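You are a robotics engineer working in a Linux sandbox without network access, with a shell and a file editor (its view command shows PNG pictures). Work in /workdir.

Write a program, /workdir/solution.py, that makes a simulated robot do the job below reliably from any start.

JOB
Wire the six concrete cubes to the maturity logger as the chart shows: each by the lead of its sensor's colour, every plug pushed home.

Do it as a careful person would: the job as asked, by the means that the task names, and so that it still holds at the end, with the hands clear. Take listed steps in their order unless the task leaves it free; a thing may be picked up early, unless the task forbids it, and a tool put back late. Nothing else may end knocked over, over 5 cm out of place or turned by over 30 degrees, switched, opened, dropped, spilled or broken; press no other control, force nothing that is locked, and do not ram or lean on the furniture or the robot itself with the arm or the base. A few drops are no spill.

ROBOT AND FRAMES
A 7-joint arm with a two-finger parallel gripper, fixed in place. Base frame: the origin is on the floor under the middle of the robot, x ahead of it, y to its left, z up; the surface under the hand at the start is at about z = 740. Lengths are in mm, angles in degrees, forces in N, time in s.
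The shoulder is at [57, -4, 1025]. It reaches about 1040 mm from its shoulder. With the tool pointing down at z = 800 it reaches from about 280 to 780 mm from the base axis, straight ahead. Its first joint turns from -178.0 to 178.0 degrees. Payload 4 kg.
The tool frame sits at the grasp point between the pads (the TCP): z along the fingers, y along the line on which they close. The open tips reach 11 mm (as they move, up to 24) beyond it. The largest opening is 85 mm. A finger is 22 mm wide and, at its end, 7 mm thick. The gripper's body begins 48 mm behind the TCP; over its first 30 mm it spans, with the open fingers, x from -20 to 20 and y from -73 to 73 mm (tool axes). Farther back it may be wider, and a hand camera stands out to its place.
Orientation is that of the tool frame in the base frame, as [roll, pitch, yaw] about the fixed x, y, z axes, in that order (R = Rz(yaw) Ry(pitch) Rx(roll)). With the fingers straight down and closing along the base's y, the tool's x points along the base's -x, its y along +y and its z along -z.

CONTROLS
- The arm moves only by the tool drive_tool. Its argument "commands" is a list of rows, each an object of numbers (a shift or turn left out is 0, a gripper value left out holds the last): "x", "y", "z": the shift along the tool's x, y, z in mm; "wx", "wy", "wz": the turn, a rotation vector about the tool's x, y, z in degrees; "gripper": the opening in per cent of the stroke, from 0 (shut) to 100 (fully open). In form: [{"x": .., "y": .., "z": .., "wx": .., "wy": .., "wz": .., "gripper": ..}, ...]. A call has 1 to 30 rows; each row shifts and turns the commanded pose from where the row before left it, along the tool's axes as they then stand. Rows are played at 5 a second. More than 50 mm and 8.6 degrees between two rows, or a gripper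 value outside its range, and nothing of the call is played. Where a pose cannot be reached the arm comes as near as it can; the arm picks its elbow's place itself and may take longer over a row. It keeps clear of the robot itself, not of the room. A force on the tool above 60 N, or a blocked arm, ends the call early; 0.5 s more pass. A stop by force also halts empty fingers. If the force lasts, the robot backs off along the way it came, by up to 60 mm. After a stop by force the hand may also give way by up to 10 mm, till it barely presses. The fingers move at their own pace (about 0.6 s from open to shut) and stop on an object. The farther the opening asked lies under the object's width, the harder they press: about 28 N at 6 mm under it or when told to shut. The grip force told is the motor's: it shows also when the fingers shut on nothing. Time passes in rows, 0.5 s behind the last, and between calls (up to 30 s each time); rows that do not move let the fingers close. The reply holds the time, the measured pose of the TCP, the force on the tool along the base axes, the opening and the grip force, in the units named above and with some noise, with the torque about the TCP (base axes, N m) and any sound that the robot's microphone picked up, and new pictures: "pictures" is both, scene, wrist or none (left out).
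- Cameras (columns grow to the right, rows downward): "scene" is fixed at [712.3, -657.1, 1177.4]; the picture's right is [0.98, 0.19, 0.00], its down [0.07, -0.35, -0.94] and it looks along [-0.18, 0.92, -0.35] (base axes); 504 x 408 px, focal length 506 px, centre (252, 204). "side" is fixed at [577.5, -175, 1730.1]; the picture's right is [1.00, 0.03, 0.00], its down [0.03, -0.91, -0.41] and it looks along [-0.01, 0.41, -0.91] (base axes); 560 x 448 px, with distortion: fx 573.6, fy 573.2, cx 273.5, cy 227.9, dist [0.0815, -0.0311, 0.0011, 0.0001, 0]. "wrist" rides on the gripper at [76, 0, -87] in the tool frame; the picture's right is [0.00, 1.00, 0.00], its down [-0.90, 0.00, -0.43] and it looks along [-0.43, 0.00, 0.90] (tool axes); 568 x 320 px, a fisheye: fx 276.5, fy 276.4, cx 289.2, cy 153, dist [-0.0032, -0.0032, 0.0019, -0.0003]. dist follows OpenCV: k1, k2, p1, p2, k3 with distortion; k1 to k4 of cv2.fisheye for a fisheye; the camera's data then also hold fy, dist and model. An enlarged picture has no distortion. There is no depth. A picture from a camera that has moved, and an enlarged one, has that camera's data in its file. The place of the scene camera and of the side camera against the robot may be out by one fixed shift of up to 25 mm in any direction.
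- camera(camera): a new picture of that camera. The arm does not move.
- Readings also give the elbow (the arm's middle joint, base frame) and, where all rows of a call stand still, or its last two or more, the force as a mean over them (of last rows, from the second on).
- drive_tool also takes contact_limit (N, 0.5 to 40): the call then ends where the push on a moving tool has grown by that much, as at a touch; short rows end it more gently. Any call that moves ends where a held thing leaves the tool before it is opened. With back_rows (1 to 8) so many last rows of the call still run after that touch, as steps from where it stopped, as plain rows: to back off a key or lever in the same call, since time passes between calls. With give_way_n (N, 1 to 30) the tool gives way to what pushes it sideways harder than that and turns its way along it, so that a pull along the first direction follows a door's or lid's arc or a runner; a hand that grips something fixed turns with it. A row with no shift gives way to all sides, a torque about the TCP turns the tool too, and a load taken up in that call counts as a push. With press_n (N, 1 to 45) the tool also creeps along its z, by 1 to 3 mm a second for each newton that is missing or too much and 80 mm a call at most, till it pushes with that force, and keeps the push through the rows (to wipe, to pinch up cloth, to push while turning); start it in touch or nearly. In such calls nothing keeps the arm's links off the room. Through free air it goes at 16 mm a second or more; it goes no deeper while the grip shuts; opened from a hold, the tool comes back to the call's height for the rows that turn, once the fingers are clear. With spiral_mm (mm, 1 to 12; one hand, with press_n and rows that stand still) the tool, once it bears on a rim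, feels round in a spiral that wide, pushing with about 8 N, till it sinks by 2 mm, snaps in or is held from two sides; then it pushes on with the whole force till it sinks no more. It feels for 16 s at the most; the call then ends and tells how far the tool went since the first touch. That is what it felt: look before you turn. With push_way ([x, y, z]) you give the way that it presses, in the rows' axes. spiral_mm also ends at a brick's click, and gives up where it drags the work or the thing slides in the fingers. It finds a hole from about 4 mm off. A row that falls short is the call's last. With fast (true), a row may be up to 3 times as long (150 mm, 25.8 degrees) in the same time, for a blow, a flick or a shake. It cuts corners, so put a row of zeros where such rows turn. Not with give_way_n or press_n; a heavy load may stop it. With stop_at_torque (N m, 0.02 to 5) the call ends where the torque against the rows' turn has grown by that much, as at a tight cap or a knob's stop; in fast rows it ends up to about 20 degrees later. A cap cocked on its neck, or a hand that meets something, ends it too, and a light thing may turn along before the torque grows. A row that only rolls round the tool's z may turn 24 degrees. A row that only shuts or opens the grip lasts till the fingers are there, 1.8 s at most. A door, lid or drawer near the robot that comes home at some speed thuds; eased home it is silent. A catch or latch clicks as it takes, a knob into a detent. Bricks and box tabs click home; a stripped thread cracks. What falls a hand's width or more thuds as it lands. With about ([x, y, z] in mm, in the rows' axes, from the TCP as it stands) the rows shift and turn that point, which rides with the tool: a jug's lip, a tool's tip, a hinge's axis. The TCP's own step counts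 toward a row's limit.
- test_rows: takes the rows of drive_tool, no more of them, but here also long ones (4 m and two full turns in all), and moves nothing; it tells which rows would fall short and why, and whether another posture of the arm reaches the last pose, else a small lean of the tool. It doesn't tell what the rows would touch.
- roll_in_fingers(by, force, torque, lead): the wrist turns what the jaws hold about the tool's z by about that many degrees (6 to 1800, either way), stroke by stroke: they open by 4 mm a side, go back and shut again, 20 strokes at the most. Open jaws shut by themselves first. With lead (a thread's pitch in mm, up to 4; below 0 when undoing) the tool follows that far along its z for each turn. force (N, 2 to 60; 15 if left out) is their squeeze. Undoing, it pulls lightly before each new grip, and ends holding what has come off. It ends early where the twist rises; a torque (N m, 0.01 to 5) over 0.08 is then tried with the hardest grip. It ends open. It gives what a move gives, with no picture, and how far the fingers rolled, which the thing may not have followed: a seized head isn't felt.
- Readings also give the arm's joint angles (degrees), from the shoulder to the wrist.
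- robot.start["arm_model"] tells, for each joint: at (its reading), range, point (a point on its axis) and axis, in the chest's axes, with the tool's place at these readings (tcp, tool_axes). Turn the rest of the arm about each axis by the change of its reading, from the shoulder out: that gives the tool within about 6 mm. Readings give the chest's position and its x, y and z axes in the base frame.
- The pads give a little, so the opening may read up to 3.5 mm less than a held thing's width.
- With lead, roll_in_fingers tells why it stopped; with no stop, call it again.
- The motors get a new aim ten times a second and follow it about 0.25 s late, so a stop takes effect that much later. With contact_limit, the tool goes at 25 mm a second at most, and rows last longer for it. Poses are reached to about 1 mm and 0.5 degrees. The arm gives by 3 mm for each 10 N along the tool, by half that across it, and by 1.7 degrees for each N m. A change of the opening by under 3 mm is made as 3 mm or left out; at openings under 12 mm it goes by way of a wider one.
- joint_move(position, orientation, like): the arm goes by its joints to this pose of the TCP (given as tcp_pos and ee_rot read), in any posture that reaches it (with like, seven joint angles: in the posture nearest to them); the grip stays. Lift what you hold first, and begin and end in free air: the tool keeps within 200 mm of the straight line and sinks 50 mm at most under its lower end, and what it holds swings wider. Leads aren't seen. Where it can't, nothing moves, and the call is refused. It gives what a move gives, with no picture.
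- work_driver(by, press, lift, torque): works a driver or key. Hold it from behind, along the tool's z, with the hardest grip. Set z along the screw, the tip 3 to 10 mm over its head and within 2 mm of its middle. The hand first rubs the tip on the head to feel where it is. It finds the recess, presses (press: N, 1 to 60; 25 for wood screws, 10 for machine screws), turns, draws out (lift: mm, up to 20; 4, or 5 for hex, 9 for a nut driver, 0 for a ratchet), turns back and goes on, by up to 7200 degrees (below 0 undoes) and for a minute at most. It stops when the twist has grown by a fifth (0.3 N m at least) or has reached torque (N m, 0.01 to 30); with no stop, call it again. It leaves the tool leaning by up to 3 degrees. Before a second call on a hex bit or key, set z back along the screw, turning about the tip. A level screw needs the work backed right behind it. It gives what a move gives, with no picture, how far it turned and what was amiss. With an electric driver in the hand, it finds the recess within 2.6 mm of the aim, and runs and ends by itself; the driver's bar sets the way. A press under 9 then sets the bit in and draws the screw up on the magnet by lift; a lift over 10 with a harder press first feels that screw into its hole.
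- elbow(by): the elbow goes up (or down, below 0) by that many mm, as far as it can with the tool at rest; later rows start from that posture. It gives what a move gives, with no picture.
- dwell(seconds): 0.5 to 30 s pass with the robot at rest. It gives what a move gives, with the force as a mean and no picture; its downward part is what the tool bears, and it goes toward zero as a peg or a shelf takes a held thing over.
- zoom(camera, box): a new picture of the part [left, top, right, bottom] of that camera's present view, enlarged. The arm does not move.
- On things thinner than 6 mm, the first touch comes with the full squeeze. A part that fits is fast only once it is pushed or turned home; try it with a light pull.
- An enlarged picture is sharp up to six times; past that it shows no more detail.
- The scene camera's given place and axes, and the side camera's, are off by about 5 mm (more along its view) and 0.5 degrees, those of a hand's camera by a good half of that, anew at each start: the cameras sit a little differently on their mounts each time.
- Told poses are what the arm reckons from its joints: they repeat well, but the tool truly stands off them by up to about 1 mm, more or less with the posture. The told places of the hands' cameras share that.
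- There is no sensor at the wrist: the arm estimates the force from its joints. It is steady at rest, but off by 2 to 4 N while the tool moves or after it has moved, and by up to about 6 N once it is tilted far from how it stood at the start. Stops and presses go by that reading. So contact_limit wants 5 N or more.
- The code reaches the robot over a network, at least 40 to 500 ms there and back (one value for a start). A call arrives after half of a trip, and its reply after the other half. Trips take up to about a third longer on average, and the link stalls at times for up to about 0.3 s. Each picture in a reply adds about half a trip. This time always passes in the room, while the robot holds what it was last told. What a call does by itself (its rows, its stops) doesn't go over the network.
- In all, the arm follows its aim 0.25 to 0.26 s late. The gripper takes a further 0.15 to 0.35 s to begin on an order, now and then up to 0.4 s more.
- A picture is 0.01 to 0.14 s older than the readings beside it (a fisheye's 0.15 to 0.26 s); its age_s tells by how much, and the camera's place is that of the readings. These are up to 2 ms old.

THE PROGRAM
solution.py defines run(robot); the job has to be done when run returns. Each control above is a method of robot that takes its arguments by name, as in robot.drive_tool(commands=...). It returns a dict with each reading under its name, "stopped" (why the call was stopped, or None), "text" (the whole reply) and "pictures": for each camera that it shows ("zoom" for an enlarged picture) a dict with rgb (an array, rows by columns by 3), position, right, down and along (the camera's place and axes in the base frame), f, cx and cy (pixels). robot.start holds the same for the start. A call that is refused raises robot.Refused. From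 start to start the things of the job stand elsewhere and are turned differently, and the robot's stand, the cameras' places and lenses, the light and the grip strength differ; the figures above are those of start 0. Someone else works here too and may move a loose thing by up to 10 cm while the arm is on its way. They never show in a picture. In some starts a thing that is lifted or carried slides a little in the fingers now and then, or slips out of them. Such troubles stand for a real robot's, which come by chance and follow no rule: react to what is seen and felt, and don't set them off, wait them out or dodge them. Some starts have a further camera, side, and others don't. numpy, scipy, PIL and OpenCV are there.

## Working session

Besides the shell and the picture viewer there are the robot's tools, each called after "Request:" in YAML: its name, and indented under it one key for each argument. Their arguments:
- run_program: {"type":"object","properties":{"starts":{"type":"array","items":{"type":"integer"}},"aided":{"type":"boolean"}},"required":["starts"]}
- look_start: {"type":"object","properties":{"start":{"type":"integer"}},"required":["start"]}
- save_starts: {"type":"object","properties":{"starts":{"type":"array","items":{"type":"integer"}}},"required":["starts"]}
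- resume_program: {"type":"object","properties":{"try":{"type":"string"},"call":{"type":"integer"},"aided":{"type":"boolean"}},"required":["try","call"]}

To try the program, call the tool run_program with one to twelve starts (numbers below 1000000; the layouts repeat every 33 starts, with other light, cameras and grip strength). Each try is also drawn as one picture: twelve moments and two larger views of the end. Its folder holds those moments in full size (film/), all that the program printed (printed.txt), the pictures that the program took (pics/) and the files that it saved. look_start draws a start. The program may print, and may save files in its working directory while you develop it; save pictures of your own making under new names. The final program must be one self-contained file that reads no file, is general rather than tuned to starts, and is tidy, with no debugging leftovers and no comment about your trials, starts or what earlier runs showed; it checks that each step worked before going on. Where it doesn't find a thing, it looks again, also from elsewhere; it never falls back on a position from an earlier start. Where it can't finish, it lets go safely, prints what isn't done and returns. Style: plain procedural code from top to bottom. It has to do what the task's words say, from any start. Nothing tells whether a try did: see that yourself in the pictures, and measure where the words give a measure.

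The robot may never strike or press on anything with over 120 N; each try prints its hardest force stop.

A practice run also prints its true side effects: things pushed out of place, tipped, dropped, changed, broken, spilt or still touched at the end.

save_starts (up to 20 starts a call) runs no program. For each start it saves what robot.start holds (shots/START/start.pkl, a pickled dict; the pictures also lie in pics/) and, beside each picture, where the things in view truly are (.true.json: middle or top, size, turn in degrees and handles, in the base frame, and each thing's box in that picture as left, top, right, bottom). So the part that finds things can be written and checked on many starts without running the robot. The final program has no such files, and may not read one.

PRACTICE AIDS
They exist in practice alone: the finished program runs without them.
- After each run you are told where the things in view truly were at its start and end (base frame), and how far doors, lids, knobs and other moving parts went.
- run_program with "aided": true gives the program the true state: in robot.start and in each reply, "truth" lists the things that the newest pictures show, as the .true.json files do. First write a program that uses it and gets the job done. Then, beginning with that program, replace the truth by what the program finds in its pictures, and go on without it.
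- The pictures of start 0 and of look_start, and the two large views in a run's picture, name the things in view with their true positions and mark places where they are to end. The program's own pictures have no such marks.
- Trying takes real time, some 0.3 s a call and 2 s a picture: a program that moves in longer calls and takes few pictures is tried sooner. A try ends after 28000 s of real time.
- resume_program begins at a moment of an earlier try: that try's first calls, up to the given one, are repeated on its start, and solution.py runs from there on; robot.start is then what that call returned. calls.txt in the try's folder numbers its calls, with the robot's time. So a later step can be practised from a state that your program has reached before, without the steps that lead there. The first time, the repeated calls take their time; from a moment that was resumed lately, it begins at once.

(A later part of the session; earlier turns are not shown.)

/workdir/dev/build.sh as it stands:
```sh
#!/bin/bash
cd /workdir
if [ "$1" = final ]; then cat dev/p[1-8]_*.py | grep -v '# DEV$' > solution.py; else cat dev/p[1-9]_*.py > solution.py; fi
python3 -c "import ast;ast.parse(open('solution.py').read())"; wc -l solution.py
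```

```bash
cd /workdir; cat dev/p7_pick.py
```

```text
# ---------------------------------------------------------------- taking a plug

def clutter_map(picture, centre, half, own=None):
    """A map of where leads lie on the bench, leaving out one plug's own outline."""
    grid = top_grid(np.array([*centre[:2], BENCH_Z + 3]), half, 1.0)
    shares = {name: sample(picture, grid, share) for name, share in shares_of(picture).items()}
    unseen = np.isnan(shares.pop("black"))
    disc = cv2.getStructuringElement(cv2.MORPH_ELLIPSE, (17, 17))
    shares["white"] = cv2.morphologyEx(np.nan_to_num(shares["white"]), cv2.MORPH_TOPHAT, disc)
    taken = np.nan_to_num(np.max(list(shares.values()), 0)) > 0.5
    taken = cv2.morphologyEx(taken.astype(np.uint8), cv2.MORPH_OPEN, np.ones((2, 2))) > 0
    if own is not None:
        shown = at_height(picture, project(picture, own["place"]), BENCH_Z + 3)
        along, across = np.moveaxis((grid - shown) @ level(np.array([own["heading"], own["heading"] + 90])).T, -1, 0)
        taken &= (np.abs(along) > 30) | (np.abs(across) > PLUG_RADIUS + 2)
    gaps = cv2.distanceTransform((~taken & ~unseen).astype(np.uint8), cv2.DIST_L2, 5)
    return {"corner": grid[0, 0], "gaps": gaps}


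def gaps_at(clutter, points):
    """How far points are from the nearest lead."""
    index = np.round((points[..., :2] - clutter["corner"][:2]) * [1, -1]).astype(int)
    inside = ((index >= 0) & (index < len(clutter["gaps"]))).all(-1)
    index = np.clip(index, 0, len(clutter["gaps"]) - 1)
    return clutter["gaps"][index[..., 1], index[..., 0]] * inside


def pad_corners(opening):
    return np.array([(x, y, PAD_END) for x in (-PAD_HALF, PAD_HALF) for y in (-opening / 2 - 6, opening / 2 + 6)])


def grasp_poses(place, facing, tilt, roll, opening):
    """Poses with the pads' lower ends round a place and just touching the bench."""
    facing, tilt, roll = np.broadcast_arrays(facing, tilt, roll)
    pinch = np.stack([-8 * np.clip(tilt / 25, -1, 1), 0 * tilt, 0 * tilt + PAD_END - 4], -1)
    poses = pose_with(pinch, place, facing, tilt, roll)
    poses[..., 2] += BENCH_Z - in_base(poses, pad_corners(opening))[..., 2].min(-1)
    return poses


def crowding(clutter, poses, opening):
    """The share of the fingers' way down and inwards that runs over a lead."""
    along, across = combinations(np.arange(-10, 11, 4), np.arange(7, opening / 2 + 8, 2.5))
    ways = level(poses[:, 3:4] + [0, 90])
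    middles = in_base(poses, pad_corners(0))
    weights = np.exp(-(middles[..., 2:] - middles[..., 2:].min(1, keepdims=True)) / 8)
    middles = (middles * weights).sum(1) / weights.sum(1)
    points = middles[:, None] + np.c_[np.r_[along, along], np.r_[across, -across]] @ ways
    return (gaps_at(clutter, points) < 1).mean(1)


def reachable(job, poses, spare):
    """Which poses the arm can take and also come down to from above."""
    return spare_at(job, poses, [0, HOVER]).max(1) > spare


def habit(job, poses):
    """A cost that favours the grasp over which the hand already stands, and shuns those like one that failed."""
    cost = 12.0 * (miss(job, shifted(poses, UP * HOVER)) > 70)
    for failed in job["failed"]:
        apart = np.linalg.norm(poses[:, :3] - failed[:3], axis=1) + 0.4 * np.abs(wrap(poses[:, 3:] - failed[3:])).sum(1)
        cost += 4 * np.maximum(20 - apart, 0)
    return cost


def plugging_grasp(job, plug, clutter):
    """The grasp from behind in which a plug can be pushed home, if there is reach and room for it."""
    turn, behind = combinations([0, -8, 8, -16, 16], [9, 7.5, 11])
    poses = grasp_poses(plug["place"] - behind[:, None] * level(plug["heading"]), plug["heading"] + turn, PICK_TILT, 0, OPENING)
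    crowd, room = crowding(clutter, poses, OPENING), hand_room(job, poses, OPENING)
    good = reachable(job, poses, 3) & (room > 4) & (crowd < 0.04)
    cost = np.abs(turn) + 2 * np.abs(behind - 9) + 300 * crowd + np.maximum(12 - room, 0) + habit(job, poses)
    good &= cost < 60
    if not good.any():
        return None
    return {"pose": poses[good][cost[good].argmin()], "opening": OPENING, "plugging": True, "cost": cost[good].min(), "height": 1.2}


def fetching_grasp(job, plug, clutter):
    """Any grasp in which a plug can be moved to a better place; held upright, the pads can stay above the leads beside it."""
    best = None
    for opening, turns in ((18, [0]), (OPENING, [0, -10, 10]), (32, [-20, 20, -30, 30]), (40, [-40, 40])):
        turn, about, tilt, roll, behind = combinations(turns, [0, 180], np.arange(-30, 56, 10), np.arange(-21, 22, 7), [9, 3, -4, -9])
        poses = grasp_poses(plug["place"] - behind[:, None] * level(plug["heading"]),
                            plug["heading"] + turn + about, tilt, roll, opening)
        cost = 50 + 0.02 * turn ** 2 + 0.12 * roll ** 2 + 0.1 * np.abs(tilt - 15) + 0.3 * np.abs(behind - 3) + 4 * (opening < OPENING)
        good = reachable(job, poses, 3)
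        poses, cost, upright = poses[good], cost[good], ((np.abs(tilt) <= 10) & (roll == 0))[good]
        if good.any():
            room, crowd = hand_room(job, poses, opening), crowding(clutter, poses, opening)
            cost += np.where(upright, 70, 200) * crowd + 2 * np.maximum(12 - room, 0) + 1000 * (room < 3) + habit(job, poses)
            pick = cost.argmin()
            if cost[pick] < (best["cost"] if best else 1000):
                best = {"pose": poses[pick], "opening": opening, "plugging": False, "cost": cost[pick],
                        "height": 3.6 if upright[pick] and crowd[pick] > 0.02 else 1.2}
    return best


def grasp_for(job, plug, picture):
    clutter = clutter_map(picture, plug["place"], 50, plug)
    return plug["score"] > 0.55 and plugging_grasp(job, plug, clutter) or fetching_grasp(job, plug, clutter)


def hidden(job, picture, place):
    """Whether something that stands on the bench is between the camera and a place."""
    line = np.linspace(place, picture["position"], 80)
    return room_for(line, 0.0, job["obstacles"].values()) < 0


def loose_plugs(job, picture, colour, near, half, least):
    """The plugs of a colour on the bench round a place, leaving out faint ones next to clear ones or found wrong before."""
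    plugs = [plug for plug in plugs_in(picture, colour, np.array([*near[:2], PLUG_Z]), half)
             if plug["score"] > least and not hidden(job, picture, plug["place"])
             and (plug["score"] > 0.7 or all(np.linalg.norm(plug["place"] - place) > 15 for place in job["mistaken"]))]
    return [plug for plug in plugs if plug["score"] > plugs[0]["score"] - 0.35]


def overview(job, view):
    along, away, distance = view[:3]
    place = from_bench(job, [along, away, PLUG_Z])
    picture = look_at(job, place, distance, 0.62 * distance)
    if view == SEARCH_VIEWS[0]:
        job["clutter"] = clutter_map(picture, place, 260)
    return picture, place, 0.7 * distance


def choose_plug(job, colour):
    """A loose plug of a colour and a grasp for it; of two, the one more hemmed in, as the other will be pulled about."""
    for view in SEARCH_VIEWS:
        picture, place, half = overview(job, view)
        plugs = loose_plugs(job, picture, colour, place, half, view[3])[:2]
        for plug in sorted(plugs, key=lambda plug: room_for(plug["place"][None], 0.0, job["obstacles"].values())):
            grasp = grasp_for(job, plug, picture)
            log(job, colour, [(round(p["score"], 2), to_bench(job, p["place"])[:2].round().tolist(), round(wrap(p["heading"] - job["angle"]))) for p in plugs], grasp and (round(grasp["cost"]), np.round(wrap(grasp["pose"][3:] - [plug["heading"], 0, 0])).tolist()))  # DEV
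            if grasp:
                return plug, grasp
    return None, None


def held_as(plug, pose):
    """A plug's middle and pin in the tool's frame once the fingers have shut on it at a pose."""
    axes = hand_axes(pose)
    along = np.cross([0, 1, 0], UP @ axes)
    along *= np.sign(along @ (level(plug["heading"]) @ axes)) / np.linalg.norm(along)
    return {"colour": plug["colour"], "middle": (plug["place"] - pose[:3]) @ axes * [1, 0, 1], "pin": along, "pose": pose}


def come_over(job, plug, grasp, hole):
    """Bring the open fingers over a plug and look again from there, till the grasp stands."""
    for _ in range(4):
        later_costs = carrying_costs(job, held_as(plug, grasp["pose"]), hole) if grasp["plugging"] else 0.0
        if not travel(job, shifted(grasp["pose"], UP * HOVER), onward=HOVER, later_costs=later_costs):
            job["failed"].append(grasp["pose"])
            break
        if job["reading"]["gripper_width"] < 55:
            set_fingers(job, 60)
        picture = close_up(job, plug["place"], 65)
        plugs = loose_plugs(job, picture, plug["colour"], plug["place"], 60, 0.36)
        log(job, " near", [(round(p["score"], 2), (p["place"] - plug["place"]).round(1)[:2].tolist(), round(wrap(p["heading"] - plug["heading"]))) for p in plugs])  # DEV
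        if not plugs:
            job["mistaken"].append(plug["place"])
            job["failed"].append(grasp["pose"])
            break
        plug, planned = min(plugs, key=lambda other: np.linalg.norm(other["place"] - plug["place"])), grasp
        grasp = grasp_for(job, plug, picture)
        if not grasp:
            break
        if miss(job, shifted(grasp["pose"], UP * HOVER)) < 70 and grasp["plugging"] <= planned["plugging"]:
            return plug, grasp
    return None, None


def take(job, plug, grasp):
    """Lower the fingers round a plug, shut them and lift it. Tells how it is held, or None."""
    pose = grasp["pose"]
    if go(job, shifted(pose, UP * HOVER), opening=grasp["opening"]) and go(job, shifted(pose, UP * 16), step=20):
        go(job, shifted(pose, UP * -3), step=2.5, contact_limit=6)
    touch, width = present_pose(job)[2] - pose[2], 0.0
    if touch < 8:
        go(job, shifted(pose, UP * (touch + (grasp["height"] if touch < 2.2 else 0.3))))
        width = set_fingers(job, 0)
    log(job, " take", grasp["plugging"], "touch", touch, "width", width, "miss", miss(job, pose), "up", grasp["height"])  # DEV
    if not 9 < width < 26:
        job["failed"].append(pose)
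        if plug["score"] < 0.7:
            job["mistaken"].append(plug["place"])
        let_go(job, grasp["opening"], UP * HOVER)
        return None
    held = dict(held_as(plug, present_pose(job)), firm=grasp["plugging"] and touch < 2.2 and width < 13.5)
    go(job, shifted(present_pose(job), UP * 35), step=15)
    return held if holding(job) else None


def let_go(job, opening, away):
    set_fingers(job, opening)
    go(job, shifted(present_pose(job), away), step=15)


def free_spot(job, held, anchor):
    """The pose in which to lay a held plug down so that it can be taken from behind, and how it will then lie."""
    taken = held["pose"]
    place, way = in_base(taken, [held["middle"]])[0], heading(hand_axes(taken) @ held["pin"])
    along, away, turn = combinations(np.arange(-260, 261, 20), np.arange(90, 291, 20), np.arange(-180, 180, 15))
    spots = from_bench(job, np.c_[along, away, 0 * turn + PLUG_Z])
    poses = pose_with(held["middle"], spots, taken[3] + turn, taken[4], taken[5])
    poses[:, 2] = taken[2]
    cost = 0.08 * np.linalg.norm(spots - place, axis=1) + 0.2 * np.abs(turn)
    gaps = gaps_at(job["clutter"], spots[:, None] + np.array([-25, -9, 5, 22])[:, None] * level(way + turn)[:, None])
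    cost += 3 * np.maximum([15, 32, 25, 15] - gaps, 0).sum(1)
    if anchor is not None:
        cost += np.maximum(np.linalg.norm(spots - anchor, axis=1) - 350, 0)
    cheap = np.argsort(cost)[:3000]
    poses, spots, ways, cost = poses[cheap], spots[cheap], way + turn[cheap], cost[cheap]
    later = [grasp_poses(spots - 9 * level(ways), ways + off, PICK_TILT, 0, OPENING) for off in (0, -12, 12)]
    cost += 1000 * (spare_at(job, poses, [0, HOVER]).max(1) < 3) + 500 * ~reachable(job, later[0], 8)
    cost += sum(20 * ~reachable(job, grasps, 5) for grasps in later[1:])
    cheap = np.argsort(cost)[:600]
    cost = cost[cheap] + 20 * np.maximum(15 - hand_room(job, poses[cheap], 32), 0)
    cost += sum(weight * np.maximum(15 - hand_room(job, grasps[cheap], OPENING), 0) for weight, grasps in zip((10, 1, 1), later))
    best = cheap[cost.argmin()]
    log(job, " spot", to_bench(job, spots[best])[:2], "turn", wrap(ways[best] - way), "cost", cost.min())  # DEV
    return poses[best], {"colour": held["colour"], "place": spots[best], "heading": ways[best]}


def lay_down(job, held, anchor):
    """Carry a held plug to a free spot and leave it there. Tells how it should now lie, or None."""
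    pose, plug = free_spot(job, held, anchor)
    there = travel(job, shifted(pose, UP * 15), 800, 15) and holding(job)
    if holding(job):
        now = present_pose(job)
        go(job, shifted(now, UP * (pose[2] + 0.5 - now[2])), step=4, contact_limit=8)
    log(job, " laid", there, miss(job, pose), job["reading"]["gripper_width"])  # DEV
    let_go(job, 28, UP * HOVER)
    return plug if there else None
```

```bash
cd /workdir; cat dev/p8_plug.py dev/p9_dev.py; cat dev/lg.sh dev/ins.py dev/multi.py dev/ends.py dev/rp.py
```

```text
# ---------------------------------------------------------------- plugging in

def socket_place(job, colour, end):
    if end == "sensor":
        return job["sensors"][colour]
    return socket_places(from_bench(job, [0, 0, LOGGER_TOP]), job["angle"])[job["channels"][colour] - 1]


def upright_at(held, hole, facing):
    """The poses with a held plug upright and its tip at a hole."""
    return pose_with(held["middle"] + PIN_TIP * held["pin"], hole, facing, -np.degrees(np.arctan2(held["pin"][0], held["pin"][2])))


def plugging_pose(job, held, hole):
    """The pose in which to put a held plug into a hole, with the hand on the side away from the leads if it can be."""
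    facing = job["angle"] + np.arange(-180, 180, 5.0)
    poses = upright_at(held, hole, facing)
    spare = spare_at(job, poses, [-16, 30]).max(1)
    lowest = shifted(poses, UP * -14)
    room = hand_room(job, lowest, 18)
    cost = 0.2 * np.abs(wrap(facing - heading(hole - from_bench(job, [0, 600, 0])))) + habit(job, poses)
    cost += 2 * np.maximum(7 - spare, 0) + 2 * np.maximum(8 - room, 0) + 1000 * ((spare < 1.5) | (room < -1))
    cost += np.clip(5 - hand_room(job, lowest, 18, job["stems"].values()), 0, 15)
    return poses[cost.argmin()]


def carrying_costs(job, held, hole):
    """For each posture of the arm at a grasp, how much harder than from the best it is to carry the plug to a hole."""
    over_hole, lifted = shifted(plugging_pose(job, held, hole), UP * 30), shifted(held["pose"], UP * 35)
    spare = spare_at(job, over_hole, [0, -45])[0]
    start_costs = np.maximum(14 - spare, 0) + 200 * np.maximum(2 - spare, 0)
    costs, _ = ways_to(job, over_hole, postures(job, over_hole)[0][0], start_costs, lifted, True, CARRY_HEIGHT, 35)
    return np.minimum(2 * (costs - costs.min()), 300)


def feel_for_hole(job, pose, pokes):
    """Set the pin down at one point after another round a pose till it sinks in; True if it did."""
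    for along, across in pokes:
        aim, now = shifted(pose, along * level(pose[3]) + across * level(pose[3] + 90)), present_pose(job)
        go(job, shifted(now, UP * max(pose[2] + 3 - now[2], 2)), shifted(aim, UP * 4), step=12)
        go(job, shifted(aim, UP * -16), step=1.6, contact_limit=12)
        depth = pose[2] - present_pose(job)[2]
        log(job, " poke", along, across, "depth", depth, job["reading"]["gripper_width"])  # DEV
        if (along, across) == (0, 0) or depth > 5.8: close_up(job, in_base(pose, [[10, 0, 25]])[0], 40)  # DEV
        if not holding(job):
            break
        if depth > 5.8:
            return True
    return False


def set_in(job, held, end, blind):
    """Carry a held plug to its socket and stand it in the hole; 'blind' allows that where the hole doesn't show.

    Tells the pose in which the fingers can then push on the plug's shoulder, or None.
    """
    hole = socket_place(job, held["colour"], end)
    pose = plugging_pose(job, held, hole)
    if not travel(job, shifted(pose, UP * 30), CARRY_HEIGHT, 45):
        log(job, " CARRY FAILED", job["reading"]["gripper_width"])  # DEV
        job["failed"].append(pose)
        return None
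    for pokes in (POKES[:7], POKES):
        if not holding(job):
            break
        picture = close_up(job, hole + 35 * UP, 58)
        before = held  # DEV
        held = grip_seen(picture, present_pose(job), held)
        seen, match = hole_near(picture, hole, 4 if end == "logger" else 15)
        log(job, " hole", "facing", wrap(pose[3] - job["angle"]), match, (seen - hole) @ level(np.array([pose[3], pose[3] + 90])).T, "fit", before["fit"])  # DEV
        job["held"] = held  # DEV
        if match > 0.7 + 0.012 * np.linalg.norm(seen - hole):
            hole = seen
        elif not blind:
            break
        pose = upright_at(held, hole, pose[3])
        if go(job, shifted(pose, UP * 18)) and feel_for_hole(job, pose, pokes):
            now = present_pose(job)
            shoulder = in_base(now, [held["middle"] + BARREL_BACK * held["pin"]])[0]
            return pose_with([PAD_HALF, 0, PAD_END], shoulder + 3 * UP, now[3], np.clip(now[4], -50, -30))
        go(job, shifted(pose, UP * 30), step=10)
    return None


def bear_down(job, pushes):
    """Push straight down with one force after another till a click is heard, then ease off.

    A plug jams under a small sideways force, so that is steered as well, and varied.
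    """
    pose, clicks = present_pose(job), job["clicks"]
    ways = np.array([-UP, -level(pose[3]), -level(pose[3] + 90)])
    at_rest = np.array(note(job, job["robot"].dwell(seconds=0.5))["wrist_force"])

    def push_with(wanted, most):
        step = np.clip(GIVE * (wanted + ways @ (job["reading"]["wrist_force"] - at_rest)), [-25, -2.5, -2.5], [most, 2.5, 2.5])
        shift = (step - [0, 0.13 * step[0], 0]) @ ways @ hand_axes(pose) / 3
        note(job, job["robot"].drive_tool(commands=[dict(zip("xyz", map(float, shift)))] * 3 + [{"x": 0.0}] * 3))
        log(job, "  bear", wanted, step, -ways @ (job["reading"]["wrist_force"] - at_rest), -ways @ (present_pose(job) - pose)[:3], job["reading"]["gripper_width"], job["clicks"] - clicks, job["reading"]["stopped"] or "")  # DEV

    for wanted in pushes:
        push_with(wanted, 10)
        if job["clicks"] > clicks or job["reading"]["stopped"] or present_pose(job)[2] < pose[2] - 18:
            break
    push_with((3, 0, 0), 0)


def push_home(job, pose):
    """Shut the fingers on the boot of a plug that stands in its socket and push till it clicks. Tells whether they met it."""
    clicks, met = job["clicks"], False
    for _ in range(4):
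        set_fingers(job, 19)
        go(job, pose, step=10)
        width = set_fingers(job, 0)
        log(job, " boot", width)  # DEV
        if width > 9:
            pose = shifted(pose, UP * 3)
        elif width > 2:
            met = True
            bear_down(job, PUSHES)
        else:
            pose = shifted(pose, UP * -2.5)
        log(job, " push", width, "click", job["clicks"] - clicks)  # DEV
        close_up(job, in_base(pose, [[PAD_HALF, 0, PAD_END]])[0] - 13 * UP, 40)  # DEV
        if job["clicks"] > clicks:
            break
    return met


def note_plug(job, colour, end, stands):
    """Add or remove the obstacles that a plug in a socket and its lead make."""
    hole = socket_place(job, colour, end)
    for kind, size in (("obstacles", [11, 11, 38]), ("stems", [8, 8, 90]), ("cables", [70, 70, 80])):
        job[kind].pop((colour, end, "plug"), None)
        if stands:
            job[kind][colour, end, "plug"] = block(hole + UP * size[2] / 2, job["angle"], size)


def hole_open(picture, hole):
    return hole_near(picture, hole, 6)[1] > 0.8


def finish_plug(job, colour, end, clicks):
    """Push a standing plug home and draw the hand back; it no longer counts as standing if it clicked or is gone."""
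    pose, hole = job["standing"][colour, end], socket_place(job, colour, end)
    away, met = -45 * hand_axes(pose)[:, 2], True
    if miss(job, pose) > 40:
        set_fingers(job, 30)
        if not travel(job, shifted(pose, away), onward=35):
            return
    if job["clicks"] == clicks:
        met = push_home(job, pose)
    let_go(job, 20, away)
    if job["clicks"] > clicks:
        job["plugged"].add((colour, end))
    elif met and not hole_open(close_up(job, hole + 15 * UP, 50), hole):
        note_plug(job, colour, end, True)
        return
    del job["standing"][colour, end]
    note_plug(job, colour, end, job["clicks"] > clicks)


def connect(job, colour, end):
    """Put a loose plug of a colour into the logger or the sensor, trying again where a step fails."""
    other = "sensor" if end == "logger" else "logger"
    anchor = socket_place(job, colour, other) if (colour, other, "plug") in job["obstacles"] else None
    laid, blind, job["failed"], job["mistaken"] = None, end == "logger", [], []
    log(job, "==", colour, end)  # DEV
    for _ in range(8):
        clicks = job["clicks"]
        if (colour, end) not in job["standing"]:
            if laid:
                pose = grasp_poses(laid["place"] - 9 * level(laid["heading"]), laid["heading"], PICK_TILT, 0, OPENING)
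                plug, grasp, laid = laid, {"pose": pose, "plugging": True}, None
            else:
                plug, grasp = choose_plug(job, colour)
                if not plug:
                    return
            plug, grasp = come_over(job, plug, grasp, socket_place(job, colour, end))
            held = plug and take(job, plug, grasp)
            if not held:
                continue
            clicks = job["clicks"]
            pose = set_in(job, held, end, blind) if held["firm"] else None
            if pose is None:
                laid = lay_down(job, held, anchor) if holding(job) else None
                if held["firm"] and not blind:
                    find_cube_again(job, colour)
                    blind = True
                continue
            job["standing"][colour, end] = pose
        finish_plug(job, colour, end, clicks)
        if (colour, end) in job["plugged"] or (colour, end) in job["standing"]:
            return


def nearest_first(job):
    """The colours by how far behind the row their plugs lie, so that no finished lead comes to lie on a loose one."""
    picture, place, half = overview(job, SEARCH_VIEWS[0])
    aways = {colour: [to_bench(job, plug["place"])[1] for plug in loose_plugs(job, picture, colour, place, half, 0.5)]
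             for colour in COLOURS}
    return sorted(COLOURS, key=lambda colour: np.mean(aways[colour] or [1000]))


def inspect(job):
    """Look along the row and strike every socket whose hole shows off the list of those that are done."""
    for along in (-315, 0, 315):
        picture = look_at(job, from_bench(job, [along, 20, CUBE_TOP]), 340, 200, 15)
        for colour, end in sorted(job["plugged"]):
            hole = socket_place(job, colour, end)
            if abs(to_bench(job, hole)[0] - along) < 180 and hole_open(picture, hole):
                log(job, "OPEN", colour, end)  # DEV
                job["plugged"].remove((colour, end))
                note_plug(job, colour, end, False)


def run(robot):
    job = {"robot": robot, "reading": robot.start, "arm": arm_sizes(robot.start), "camera error": np.zeros(6), "clicks": 0,
           "obstacles": {}, "walls": [POST], "cables": {}, "stems": {}, "sensors": {}, "standing": {}, "plugged": set(),
           "failed": [], "mistaken": []}
    job["lens"] = lens_in_tool(job)
    for step, thing in ((find_logger, "logger"), (find_cubes, "six cubes"), (find_chart, "chart")):
        if not step(job):
            print(f"Nothing is wired: the {thing} could not be made out.")
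            return
    ends = left = [(colour, end) for colour in nearest_first(job) for end in ("logger", "sensor")]
    for _ in range(2):
        for colour, end in left:
            connect(job, colour, end)
        inspect(job)
        left = [item for item in ends if item not in job["plugged"]]
        if not left:
            break
    for colour, end in left:
        print(f"Not done: the {colour} lead is not home in its {end}.")
    print("plugged", len(job["plugged"]), "t", job["reading"]["t"])  # DEV


def log(job, *items):
    def short(v):
        if isinstance(v, (float, np.floating)): return '%.2f' % v
        if isinstance(v, np.ndarray): return str(np.round(v, 1).tolist())
        return str(v).replace('np.float64', '').replace('np.float32', '')
    with open('log.txt', 'a') as f:
        print('%.0f #%d' % (job['reading']['t'], job.get('n', 0)), *map(short, items), file=f)


def keep(job, picture):
    import pickle
    job['n'] = job.get('n', 0) + 1
    meta = {k: v for k, v in picture.items() if k != 'rgb'}
    state = {k: v for k, v in job.items() if k not in ('robot', 'reading', 'lens', 'clutter')}
    with open('meta.pkl', 'ab') as f:
        pickle.dump((job['n'], meta, present_pose(job), state), f)
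#!/bin/bash
# lg.sh RUN START [from to]
sed -n "${3:-1},${4:-999}p" /workdir/runs/$(printf %03d $1)_start$2/log.txt | sed 's/\.0\([],)]\)/\1/g; s/((\([0-9.]*\)),/(\1,/g; s/, /,/g; s/stopped in row [0-9]*: //; s/; the commanded pose is now the measured one//' | cut -c1-220
import sys,glob,re
for run in sorted(glob.glob('/workdir/runs/%s_start*'%sys.argv[1].zfill(3))):
    s=run.split('start')[1]
    if len(sys.argv)>2 and s not in sys.argv[2:]: continue
    out='';cur=''
    for l in open(run+'/log.txt'):
        w=l.split();l=l.replace(', ',',').replace('.0,',',').replace('.0]',']')
        v=l.split()
        if w[2]=='==': cur=w[3][0]+w[4][0].upper()
        if w[2]=='hole': out+='\n%s%s %s f%d m%s %s'%(s,w[1],cur,float(v[4]),v[5][1:],v[6])
        if w[2]=='poke': out+=' d%.1f'%float(w[6])
        if w[2]=='push': out+=' |w%s c%s s%.1f'%(v[3][:3],v[5],float(v[7]))
        if w[2]=='PRESS': out+=' P c%s s%.1f %s'%(v[4],float(v[6]),v[7])
        if w[2]=='BOOT': out+=' B%.0f'%float(v[3])
    print(out[1:])
import sys,glob,cv2,numpy as np
from mont import mont
# multi.py RUN cols scale s:n-m ...
ims=[]
for a in sys.argv[4:]:
    s,r=a.split(':');run='/workdir/runs/%s_start%s'%(sys.argv[1].zfill(3),s)
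    fs=sorted(glob.glob(run+'/pics/*zoom.png'),key=lambda f:int(f.split('/')[-1].split('_')[0]))
    for part in r.split(','):
        x,*y=part.split('-')
        for n in range(int(x),int(y[0] if y else x)+1):
            i=cv2.imread(fs[n-1]);cv2.putText(i,'%s#%d'%(s,n),(5,i.shape[0]-15),0,1.5,(255,0,255),3);ims.append(i)
mont(ims,'/workdir/dev/a.png',int(sys.argv[2]),float(sys.argv[3]))
import sys,glob,cv2,numpy as np
from mont import mont
ims=[]
for run in sorted(glob.glob('/workdir/runs/%s_start*'%sys.argv[1].zfill(3))):
    if len(sys.argv)>3 and run.split('start')[1] not in sys.argv[3:]: continue
    fs=sorted(glob.glob(run+'/pics/*zoom.png'),key=lambda f:int(f.split('/')[-1].split('_')[0]))
    for f in fs[-3:]:
        i=cv2.imread(f)[:430];cv2.putText(i,run.split('start')[1],(5,35),0,1.2,(255,0,255),3);ims.append(i)
mont(ims,'/workdir/dev/b.png',3 if len(ims)<=12 else 6,float(sys.argv[2]))
from ds import *
def metas(run,s):
    d='/workdir/runs/%03d_start%s'%(run,s);f=open(d+'/meta.pkl','rb');M={}
    fs=sorted(glob.glob(d+'/pics/*zoom.png'),key=lambda f:int(f.split('/')[-1].split('_')[0]))
    try:
        while 1:
            n,meta,pose,st=pickle.load(f);M[n]=(meta,pose,st,fs[n-1])
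    except EOFError: pass
    return M
def pic(M,n,corr=True):
    meta,pose,st,f=M[n];p=dict(meta,rgb=cv2.imread(f)[...,::-1].copy())
    return corrected(p,st['camera error']) if corr else p
```

```bash
cd /workdir; dev/build.sh; python3 -m pyflakes solution.py 2>/dev/null | head
```

```text
1432 solution.py
```

Request:
run_program:
  starts: [0,3,8,9,10,13]

```text
start 0: the program ran to its end; ended at 2192 s after 1191 calls; force stops 0; side effects: none; picture: runs/015_start0/film.png
truly, at the start (base frame, mm): green probe lead middle [534.0, 343.0, 742.0]; green probe plug middle [645.0, 212.0, 746.0], turned -145.0 degrees; green probe plug middle [675.0, 233.0, 746.0], turned 36.0 degrees; red probe lead middle [881.0, -22.0, 744.0]; red probe plug middle [808.0, 141.0, 746.0], turned -159.0 degrees; red probe plug middle [843.0, 148.0, 746.0], turned -158.0 degrees; white probe lead middle [430.0, 326.0, 742.0]; white probe plug middle [539.0, 185.0, 746.0], turned -126.0 degrees; white probe plug middle [560.0, 214.0, 746.0], turned 54.0 degrees; blue probe lead middle [835.0, -22.0, 743.0]; blue probe plug middle [672.0, 47.0, 746.0], turned -118.0 degrees; blue probe plug middle [690.0, 78.0, 746.0], turned -119.0 degrees; yellow probe lead middle [558.0, 504.0, 742.0]; yellow probe plug middle [597.0, 331.0, 746.0], turned 19.0 degrees; yellow probe plug middle [631.0, 342.0, 746.0], turned 19.0 degrees; purple probe lead middle [762.0, -6.0, 744.0]
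truly, at the end (base frame, mm): green probe lead middle [397.0, 268.0, 856.0]; green probe plug middle [535.0, 59.0, 804.0], turned -157.0 degrees; green probe plug middle [237.0, 403.0, 868.0], turned -138.0 degrees; red probe lead middle [477.0, 241.0, 838.0]; red probe plug middle [308.0, 302.0, 868.0], turned 161.0 degrees; red probe plug middle [465.0, 129.0, 805.0], turned 44.0 degrees; white probe lead middle [522.0, 193.0, 809.0]; white probe plug middle [558.0, 36.0, 804.0], turned -156.0 degrees; white probe plug middle [429.0, 242.0, 868.0], turned -117.0 degrees; blue probe lead middle [525.0, 126.0, 883.0]; blue probe plug middle [668.0, -54.0, 868.0], turned 14.0 degrees; blue probe plug middle [488.0, 106.0, 804.0], turned -72.0 degrees; yellow probe lead middle [669.0, -10.0, 875.0]; yellow probe plug middle [737.0, -170.0, 868.0], turned 98.0 degrees; yellow probe plug middle [582.0, 13.0, 804.0], turned -133.0 degrees; purple probe lead middle [656.0, 109.0, 768.0]
Not done: the white lead is not home in its sensor.
Not done: the purple lead is not home in its sensor.
plugged 10 t 2191.4

start 3: the program ran to its end; ended at 1585 s after 801 calls; force stops 0; side effects: none; picture: runs/015_start3/film.png
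truly, at the start (base frame, mm): green probe lead middle [398.0, 401.0, 743.0]; green probe plug middle [545.0, 307.0, 746.0], turned 57.0 degrees; green probe plug middle [564.0, 336.0, 746.0], turned 64.0 degrees; red probe lead middle [830.0, 119.0, 742.0]; red probe plug middle [695.0, 233.0, 746.0], turned 44.0 degrees; red probe plug middle [720.0, 257.0, 746.0], turned 44.0 degrees; white probe lead middle [413.0, 329.0, 743.0]; white probe plug middle [541.0, 200.0, 746.0], turned -131.0 degrees; white probe plug middle [555.0, 236.0, 746.0], turned -117.0 degrees; blue probe lead middle [817.0, -88.0, 742.0]; blue probe plug middle [677.0, 19.0, 746.0], turned -157.0 degrees; blue probe plug middle [709.0, 33.0, 746.0], turned 45.0 degrees; yellow probe lead middle [532.0, 409.0, 742.0]; yellow probe plug middle [604.0, 250.0, 746.0], turned 48.0 degrees; yellow probe plug middle [627.0, 277.0, 746.0], turned 48.0 degrees; purple probe lead middle [773.0, 44.0, 742.0]
truly, at the end (base frame, mm): green probe lead middle [341.0, 244.0, 857.0]; green probe plug middle [535.0, 59.0, 804.0], turned -121.0 degrees; green probe plug middle [192.0, 361.0, 870.0], turned -96.0 degrees; red probe lead middle [443.0, 274.0, 830.0]; red probe plug middle [311.0, 303.0, 868.0], turned 27.0 degrees; red probe plug middle [465.0, 129.0, 804.0], turned 77.0 degrees; white probe lead middle [492.0, 191.0, 808.0]; white probe plug middle [558.0, 36.0, 804.0], turned -151.0 degrees; white probe plug middle [372.0, 190.0, 868.0], turned -128.0 degrees; blue probe lead middle [636.0, 36.0, 815.0]; blue probe plug middle [488.0, 106.0, 804.0], turned 18.0 degrees; blue probe plug middle [639.0, -65.0, 869.0], turned 62.0 degrees; yellow probe lead middle [763.0, -40.0, 830.0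]; yellow probe plug middle [759.0, -142.0, 868.0], turned -113.0 degrees; yellow probe plug middle [582.0, 12.0, 804.0], turned -132.0 degrees; purple probe lead middle [716.0, -60.0, 842.0]
plugged 12 t 1585.0

start 8: the program ran to its end; ended at 1833 s after 1026 calls; force stops 0; side effects: none; picture: runs/015_start8/film.png
truly, at the start (base frame, mm): green probe lead middle [473.0, 288.0, 743.0]; green probe plug middle [589.0, 166.0, 746.0], turned 58.0 degrees; green probe plug middle [623.0, 184.0, 746.0], turned 51.0 degrees; red probe lead middle [911.0, 84.0, 743.0]; red probe plug middle [761.0, 201.0, 746.0], turned 36.0 degrees; red probe plug middle [816.0, 210.0, 746.0], turned -116.0 degrees; white probe lead middle [427.0, 335.0, 743.0]; white probe plug middle [552.0, 209.0, 746.0], turned 48.0 degrees; white probe plug middle [571.0, 236.0, 746.0], turned -138.0 degrees; blue probe lead middle [811.0, -66.0, 742.0]; blue probe plug middle [671.0, 42.0, 746.0], turned -133.0 degrees; blue probe plug middle [695.0, 67.0, 746.0], turned -133.0 degrees; yellow probe lead middle [521.0, 452.0, 742.0]; yellow probe plug middle [644.0, 324.0, 746.0], turned 50.0 degrees; yellow probe plug middle [667.0, 351.0, 746.0], turned 50.0 degrees; purple probe lead middle [832.0, 169.0, 742.0]
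truly, at the end (base frame, mm): green probe lead middle [395.0, 250.0, 844.0]; green probe plug middle [535.0, 59.0, 804.0], turned -110.0 degrees; green probe plug middle [206.0, 382.0, 868.0], turned -94.0 degrees; red probe lead middle [473.0, 177.0, 874.0]; red probe plug middle [304.0, 290.0, 868.0], turned 113.0 degrees; red probe plug middle [465.0, 129.0, 804.0], turned 27.0 degrees; white probe lead middle [481.0, 205.0, 822.0]; white probe plug middle [558.0, 36.0, 804.0], turned 167.0 degrees; white probe plug middle [410.0, 220.0, 868.0], turned -57.0 degrees; blue probe lead middle [649.0, 36.0, 819.0]; blue probe plug middle [488.0, 106.0, 804.0], turned 66.0 degrees; blue probe plug middle [634.0, -72.0, 868.0], turned 42.0 degrees; yellow probe lead middle [733.0, -17.0, 805.0]; yellow probe plug middle [743.0, -132.0, 868.0], turned -131.0 degrees; yellow probe plug middle [582.0, 13.0, 804.0], turned -132.0 degrees; purple probe lead middle [681.0, -76.0, 871.0]
Not done: the purple lead is not home in its sensor.
plugged 11 t 1833.0

start 9: the program ran to its end; ended at 1666 s after 924 calls; force stops 0; side effects: none; picture: runs/015_start9/film.png
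truly, at the start (base frame, mm): green probe lead middle [471.0, 362.0, 742.0]; green probe plug middle [597.0, 238.0, 746.0], turned -129.0 degrees; green probe plug middle [619.0, 265.0, 746.0], turned 51.0 degrees; red probe lead middle [875.0, 51.0, 742.0]; red probe plug middle [760.0, 186.0, 746.0], turned 35.0 degrees; red probe plug middle [789.0, 206.0, 746.0], turned 35.0 degrees; white probe lead middle [401.0, 333.0, 742.0]; white probe plug middle [507.0, 192.0, 746.0], turned -137.0 degrees; white probe plug middle [533.0, 216.0, 746.0], turned 43.0 degrees; blue probe lead middle [779.0, -3.0, 743.0]; blue probe plug middle [627.0, 99.0, 746.0], turned 52.0 degrees; blue probe plug middle [667.0, 111.0, 746.0], turned 23.0 degrees; yellow probe lead middle [482.0, 537.0, 742.0]; yellow probe plug middle [547.0, 373.0, 746.0], turned 27.0 degrees; yellow probe plug middle [578.0, 389.0, 746.0], turned 27.0 degrees; purple probe lead middle [776.0, 71.0, 743.0]
truly, at the end (base frame, mm): green probe lead middle [401.0, 272.0, 834.0]; green probe plug middle [535.0, 59.0, 804.0], turned -166.0 degrees; green probe plug middle [227.0, 402.0, 868.0], turned -139.0 degrees; red probe lead middle [448.0, 279.0, 824.0]; red probe plug middle [309.0, 302.0, 868.0], turned 72.0 degrees; red probe plug middle [465.0, 129.0, 804.0], turned 37.0 degrees; white probe lead middle [489.0, 188.0, 819.0]; white probe plug middle [558.0, 36.0, 804.0], turned -152.0 degrees; white probe plug middle [403.0, 205.0, 868.0], turned -123.0 degrees; blue probe lead middle [643.0, 25.0, 826.0]; blue probe plug middle [488.0, 106.0, 805.0], turned 65.0 degrees; blue probe plug middle [638.0, -68.0, 868.0], turned 29.0 degrees; yellow probe lead middle [735.0, -38.0, 820.0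]; yellow probe plug middle [733.0, -164.0, 868.0], turned 99.0 degrees; yellow probe plug middle [582.0, 13.0, 804.0], turned -168.0 degrees; purple probe lead middle [721.0, -63.0, 844.0]
plugged 12 t 1665.8

start 10: the program ran to its end; ended at 1924 s after 1006 calls; force stops 0; side effects: none; picture: runs/015_start10/film.png
truly, at the start (base frame, mm): green probe lead middle [476.0, 434.0, 743.0]; green probe plug middle [603.0, 323.0, 746.0], turned 37.0 degrees; green probe plug middle [633.0, 347.0, 746.0], turned 57.0 degrees; red probe lead middle [842.0, 166.0, 742.0]; red probe plug middle [713.0, 287.0, 746.0], turned 41.0 degrees; red probe plug middle [740.0, 310.0, 746.0], turned 41.0 degrees; white probe lead middle [379.0, 453.0, 743.0]; white probe plug middle [485.0, 312.0, 746.0], turned -137.0 degrees; white probe plug middle [511.0, 336.0, 746.0], turned -132.0 degrees; blue probe lead middle [759.0, 65.0, 742.0]; blue probe plug middle [624.0, 178.0, 746.0], turned -136.0 degrees; blue probe plug middle [649.0, 203.0, 746.0], turned -136.0 degrees; yellow probe lead middle [455.0, 583.0, 742.0]; yellow probe plug middle [560.0, 440.0, 746.0], turned 42.0 degrees; yellow probe plug middle [586.0, 464.0, 746.0], turned 42.0 degrees; purple probe lead middle [793.0, 138.0, 742.0]
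truly, at the end (base frame, mm): green probe lead middle [369.0, 363.0, 839.0]; green probe plug middle [192.0, 498.0, 868.0], turned 133.0 degrees; green probe plug middle [499.0, 165.0, 804.0], turned -112.0 degrees; red probe lead middle [380.0, 394.0, 812.0]; red probe plug middle [259.0, 384.0, 868.0], turned 42.0 degrees; red probe plug middle [430.0, 235.0, 804.0], turned 87.0 degrees; white probe lead middle [442.0, 295.0, 818.0]; white probe plug middle [523.0, 142.0, 804.0], turned -151.0 degrees; white probe plug middle [375.0, 320.0, 869.0], turned -78.0 degrees; blue probe lead middle [636.0, 122.0, 817.0]; blue probe plug middle [453.0, 212.0, 804.0], turned 82.0 degrees; blue probe plug middle [657.0, 73.0, 868.0], turned 41.0 degrees; yellow probe lead middle [705.0, 86.0, 833.0]; yellow probe plug middle [719.0, -38.0, 868.0], turned -84.0 degrees; yellow probe plug middle [546.0, 118.0, 804.0], turned -120.0 degrees; purple probe lead middle [688.0, 54.0, 820.0]
Not done: the purple lead is not home in its sensor.
plugged 11 t 1923.0

start 13: the program ran to its end; ended at 2195 s after 1245 calls; force stops 0; side effects: none; picture: runs/015_start13/film.png
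truly, at the start (base frame, mm): green probe lead middle [554.0, -39.0, 743.0]; green probe plug middle [526.0, -214.0, 746.0], turned 179.0 degrees; green probe plug middle [561.0, -215.0, 746.0], turned 179.0 degrees; red probe lead middle [532.0, -476.0, 744.0]; red probe plug middle [574.0, -301.0, 746.0], turned 165.0 degrees; red probe plug middle [603.0, -319.0, 746.0], turned 167.0 degrees; white probe lead middle [432.0, -57.0, 742.0]; white probe plug middle [452.0, -234.0, 746.0], turned -149.0 degrees; white probe plug middle [482.0, -216.0, 746.0], turned 31.0 degrees; blue probe lead middle [433.0, -518.0, 742.0]; blue probe plug middle [421.0, -342.0, 746.0], turned 178.0 degrees; blue probe plug middle [456.0, -343.0, 746.0], turned 178.0 degrees; yellow probe lead middle [564.0, 106.0, 743.0]; yellow probe plug middle [549.0, -65.0, 746.0], turned -13.0 degrees; yellow probe plug middle [580.0, -73.0, 746.0], turned -162.0 degrees; purple probe lead middle [498.0, -483.0, 742.0]
truly, at the end (base frame, mm): green probe lead middle [354.0, -17.0, 851.0]; green probe plug middle [315.0, 235.0, 868.0], turned 135.0 degrees; green probe plug middle [320.0, -236.0, 805.0], turned 179.0 degrees; red probe lead middle [371.0, -115.0, 840.0]; red probe plug middle [354.0, 69.0, 871.0], turned 11.0 degrees; red probe plug middle [320.0, -138.0, 804.0], turned 166.0 degrees; white probe lead middle [389.0, -136.0, 834.0]; white probe plug middle [320.0, -270.0, 804.0], turned -152.0 degrees; white probe plug middle [334.0, -34.0, 868.0], turned 129.0 degrees; blue probe lead middle [388.0, -365.0, 829.0]; blue probe plug middle [320.0, -171.0, 804.0], turned 50.0 degrees; blue probe plug middle [350.0, -413.0, 868.0], turned -3.0 degrees; yellow probe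 lead middle [355.0, -203.0, 839.0]; yellow probe plug middle [310.0, -356.0, 750.0], turned -81.0 degrees; yellow probe plug middle [320.0, -302.0, 804.0], turned -9.0 degrees; purple probe lead middle [380.0, -455.0, 833.0]
Not done: the yellow lead is not home in its sensor.
plugged 11 t 2194.9
```

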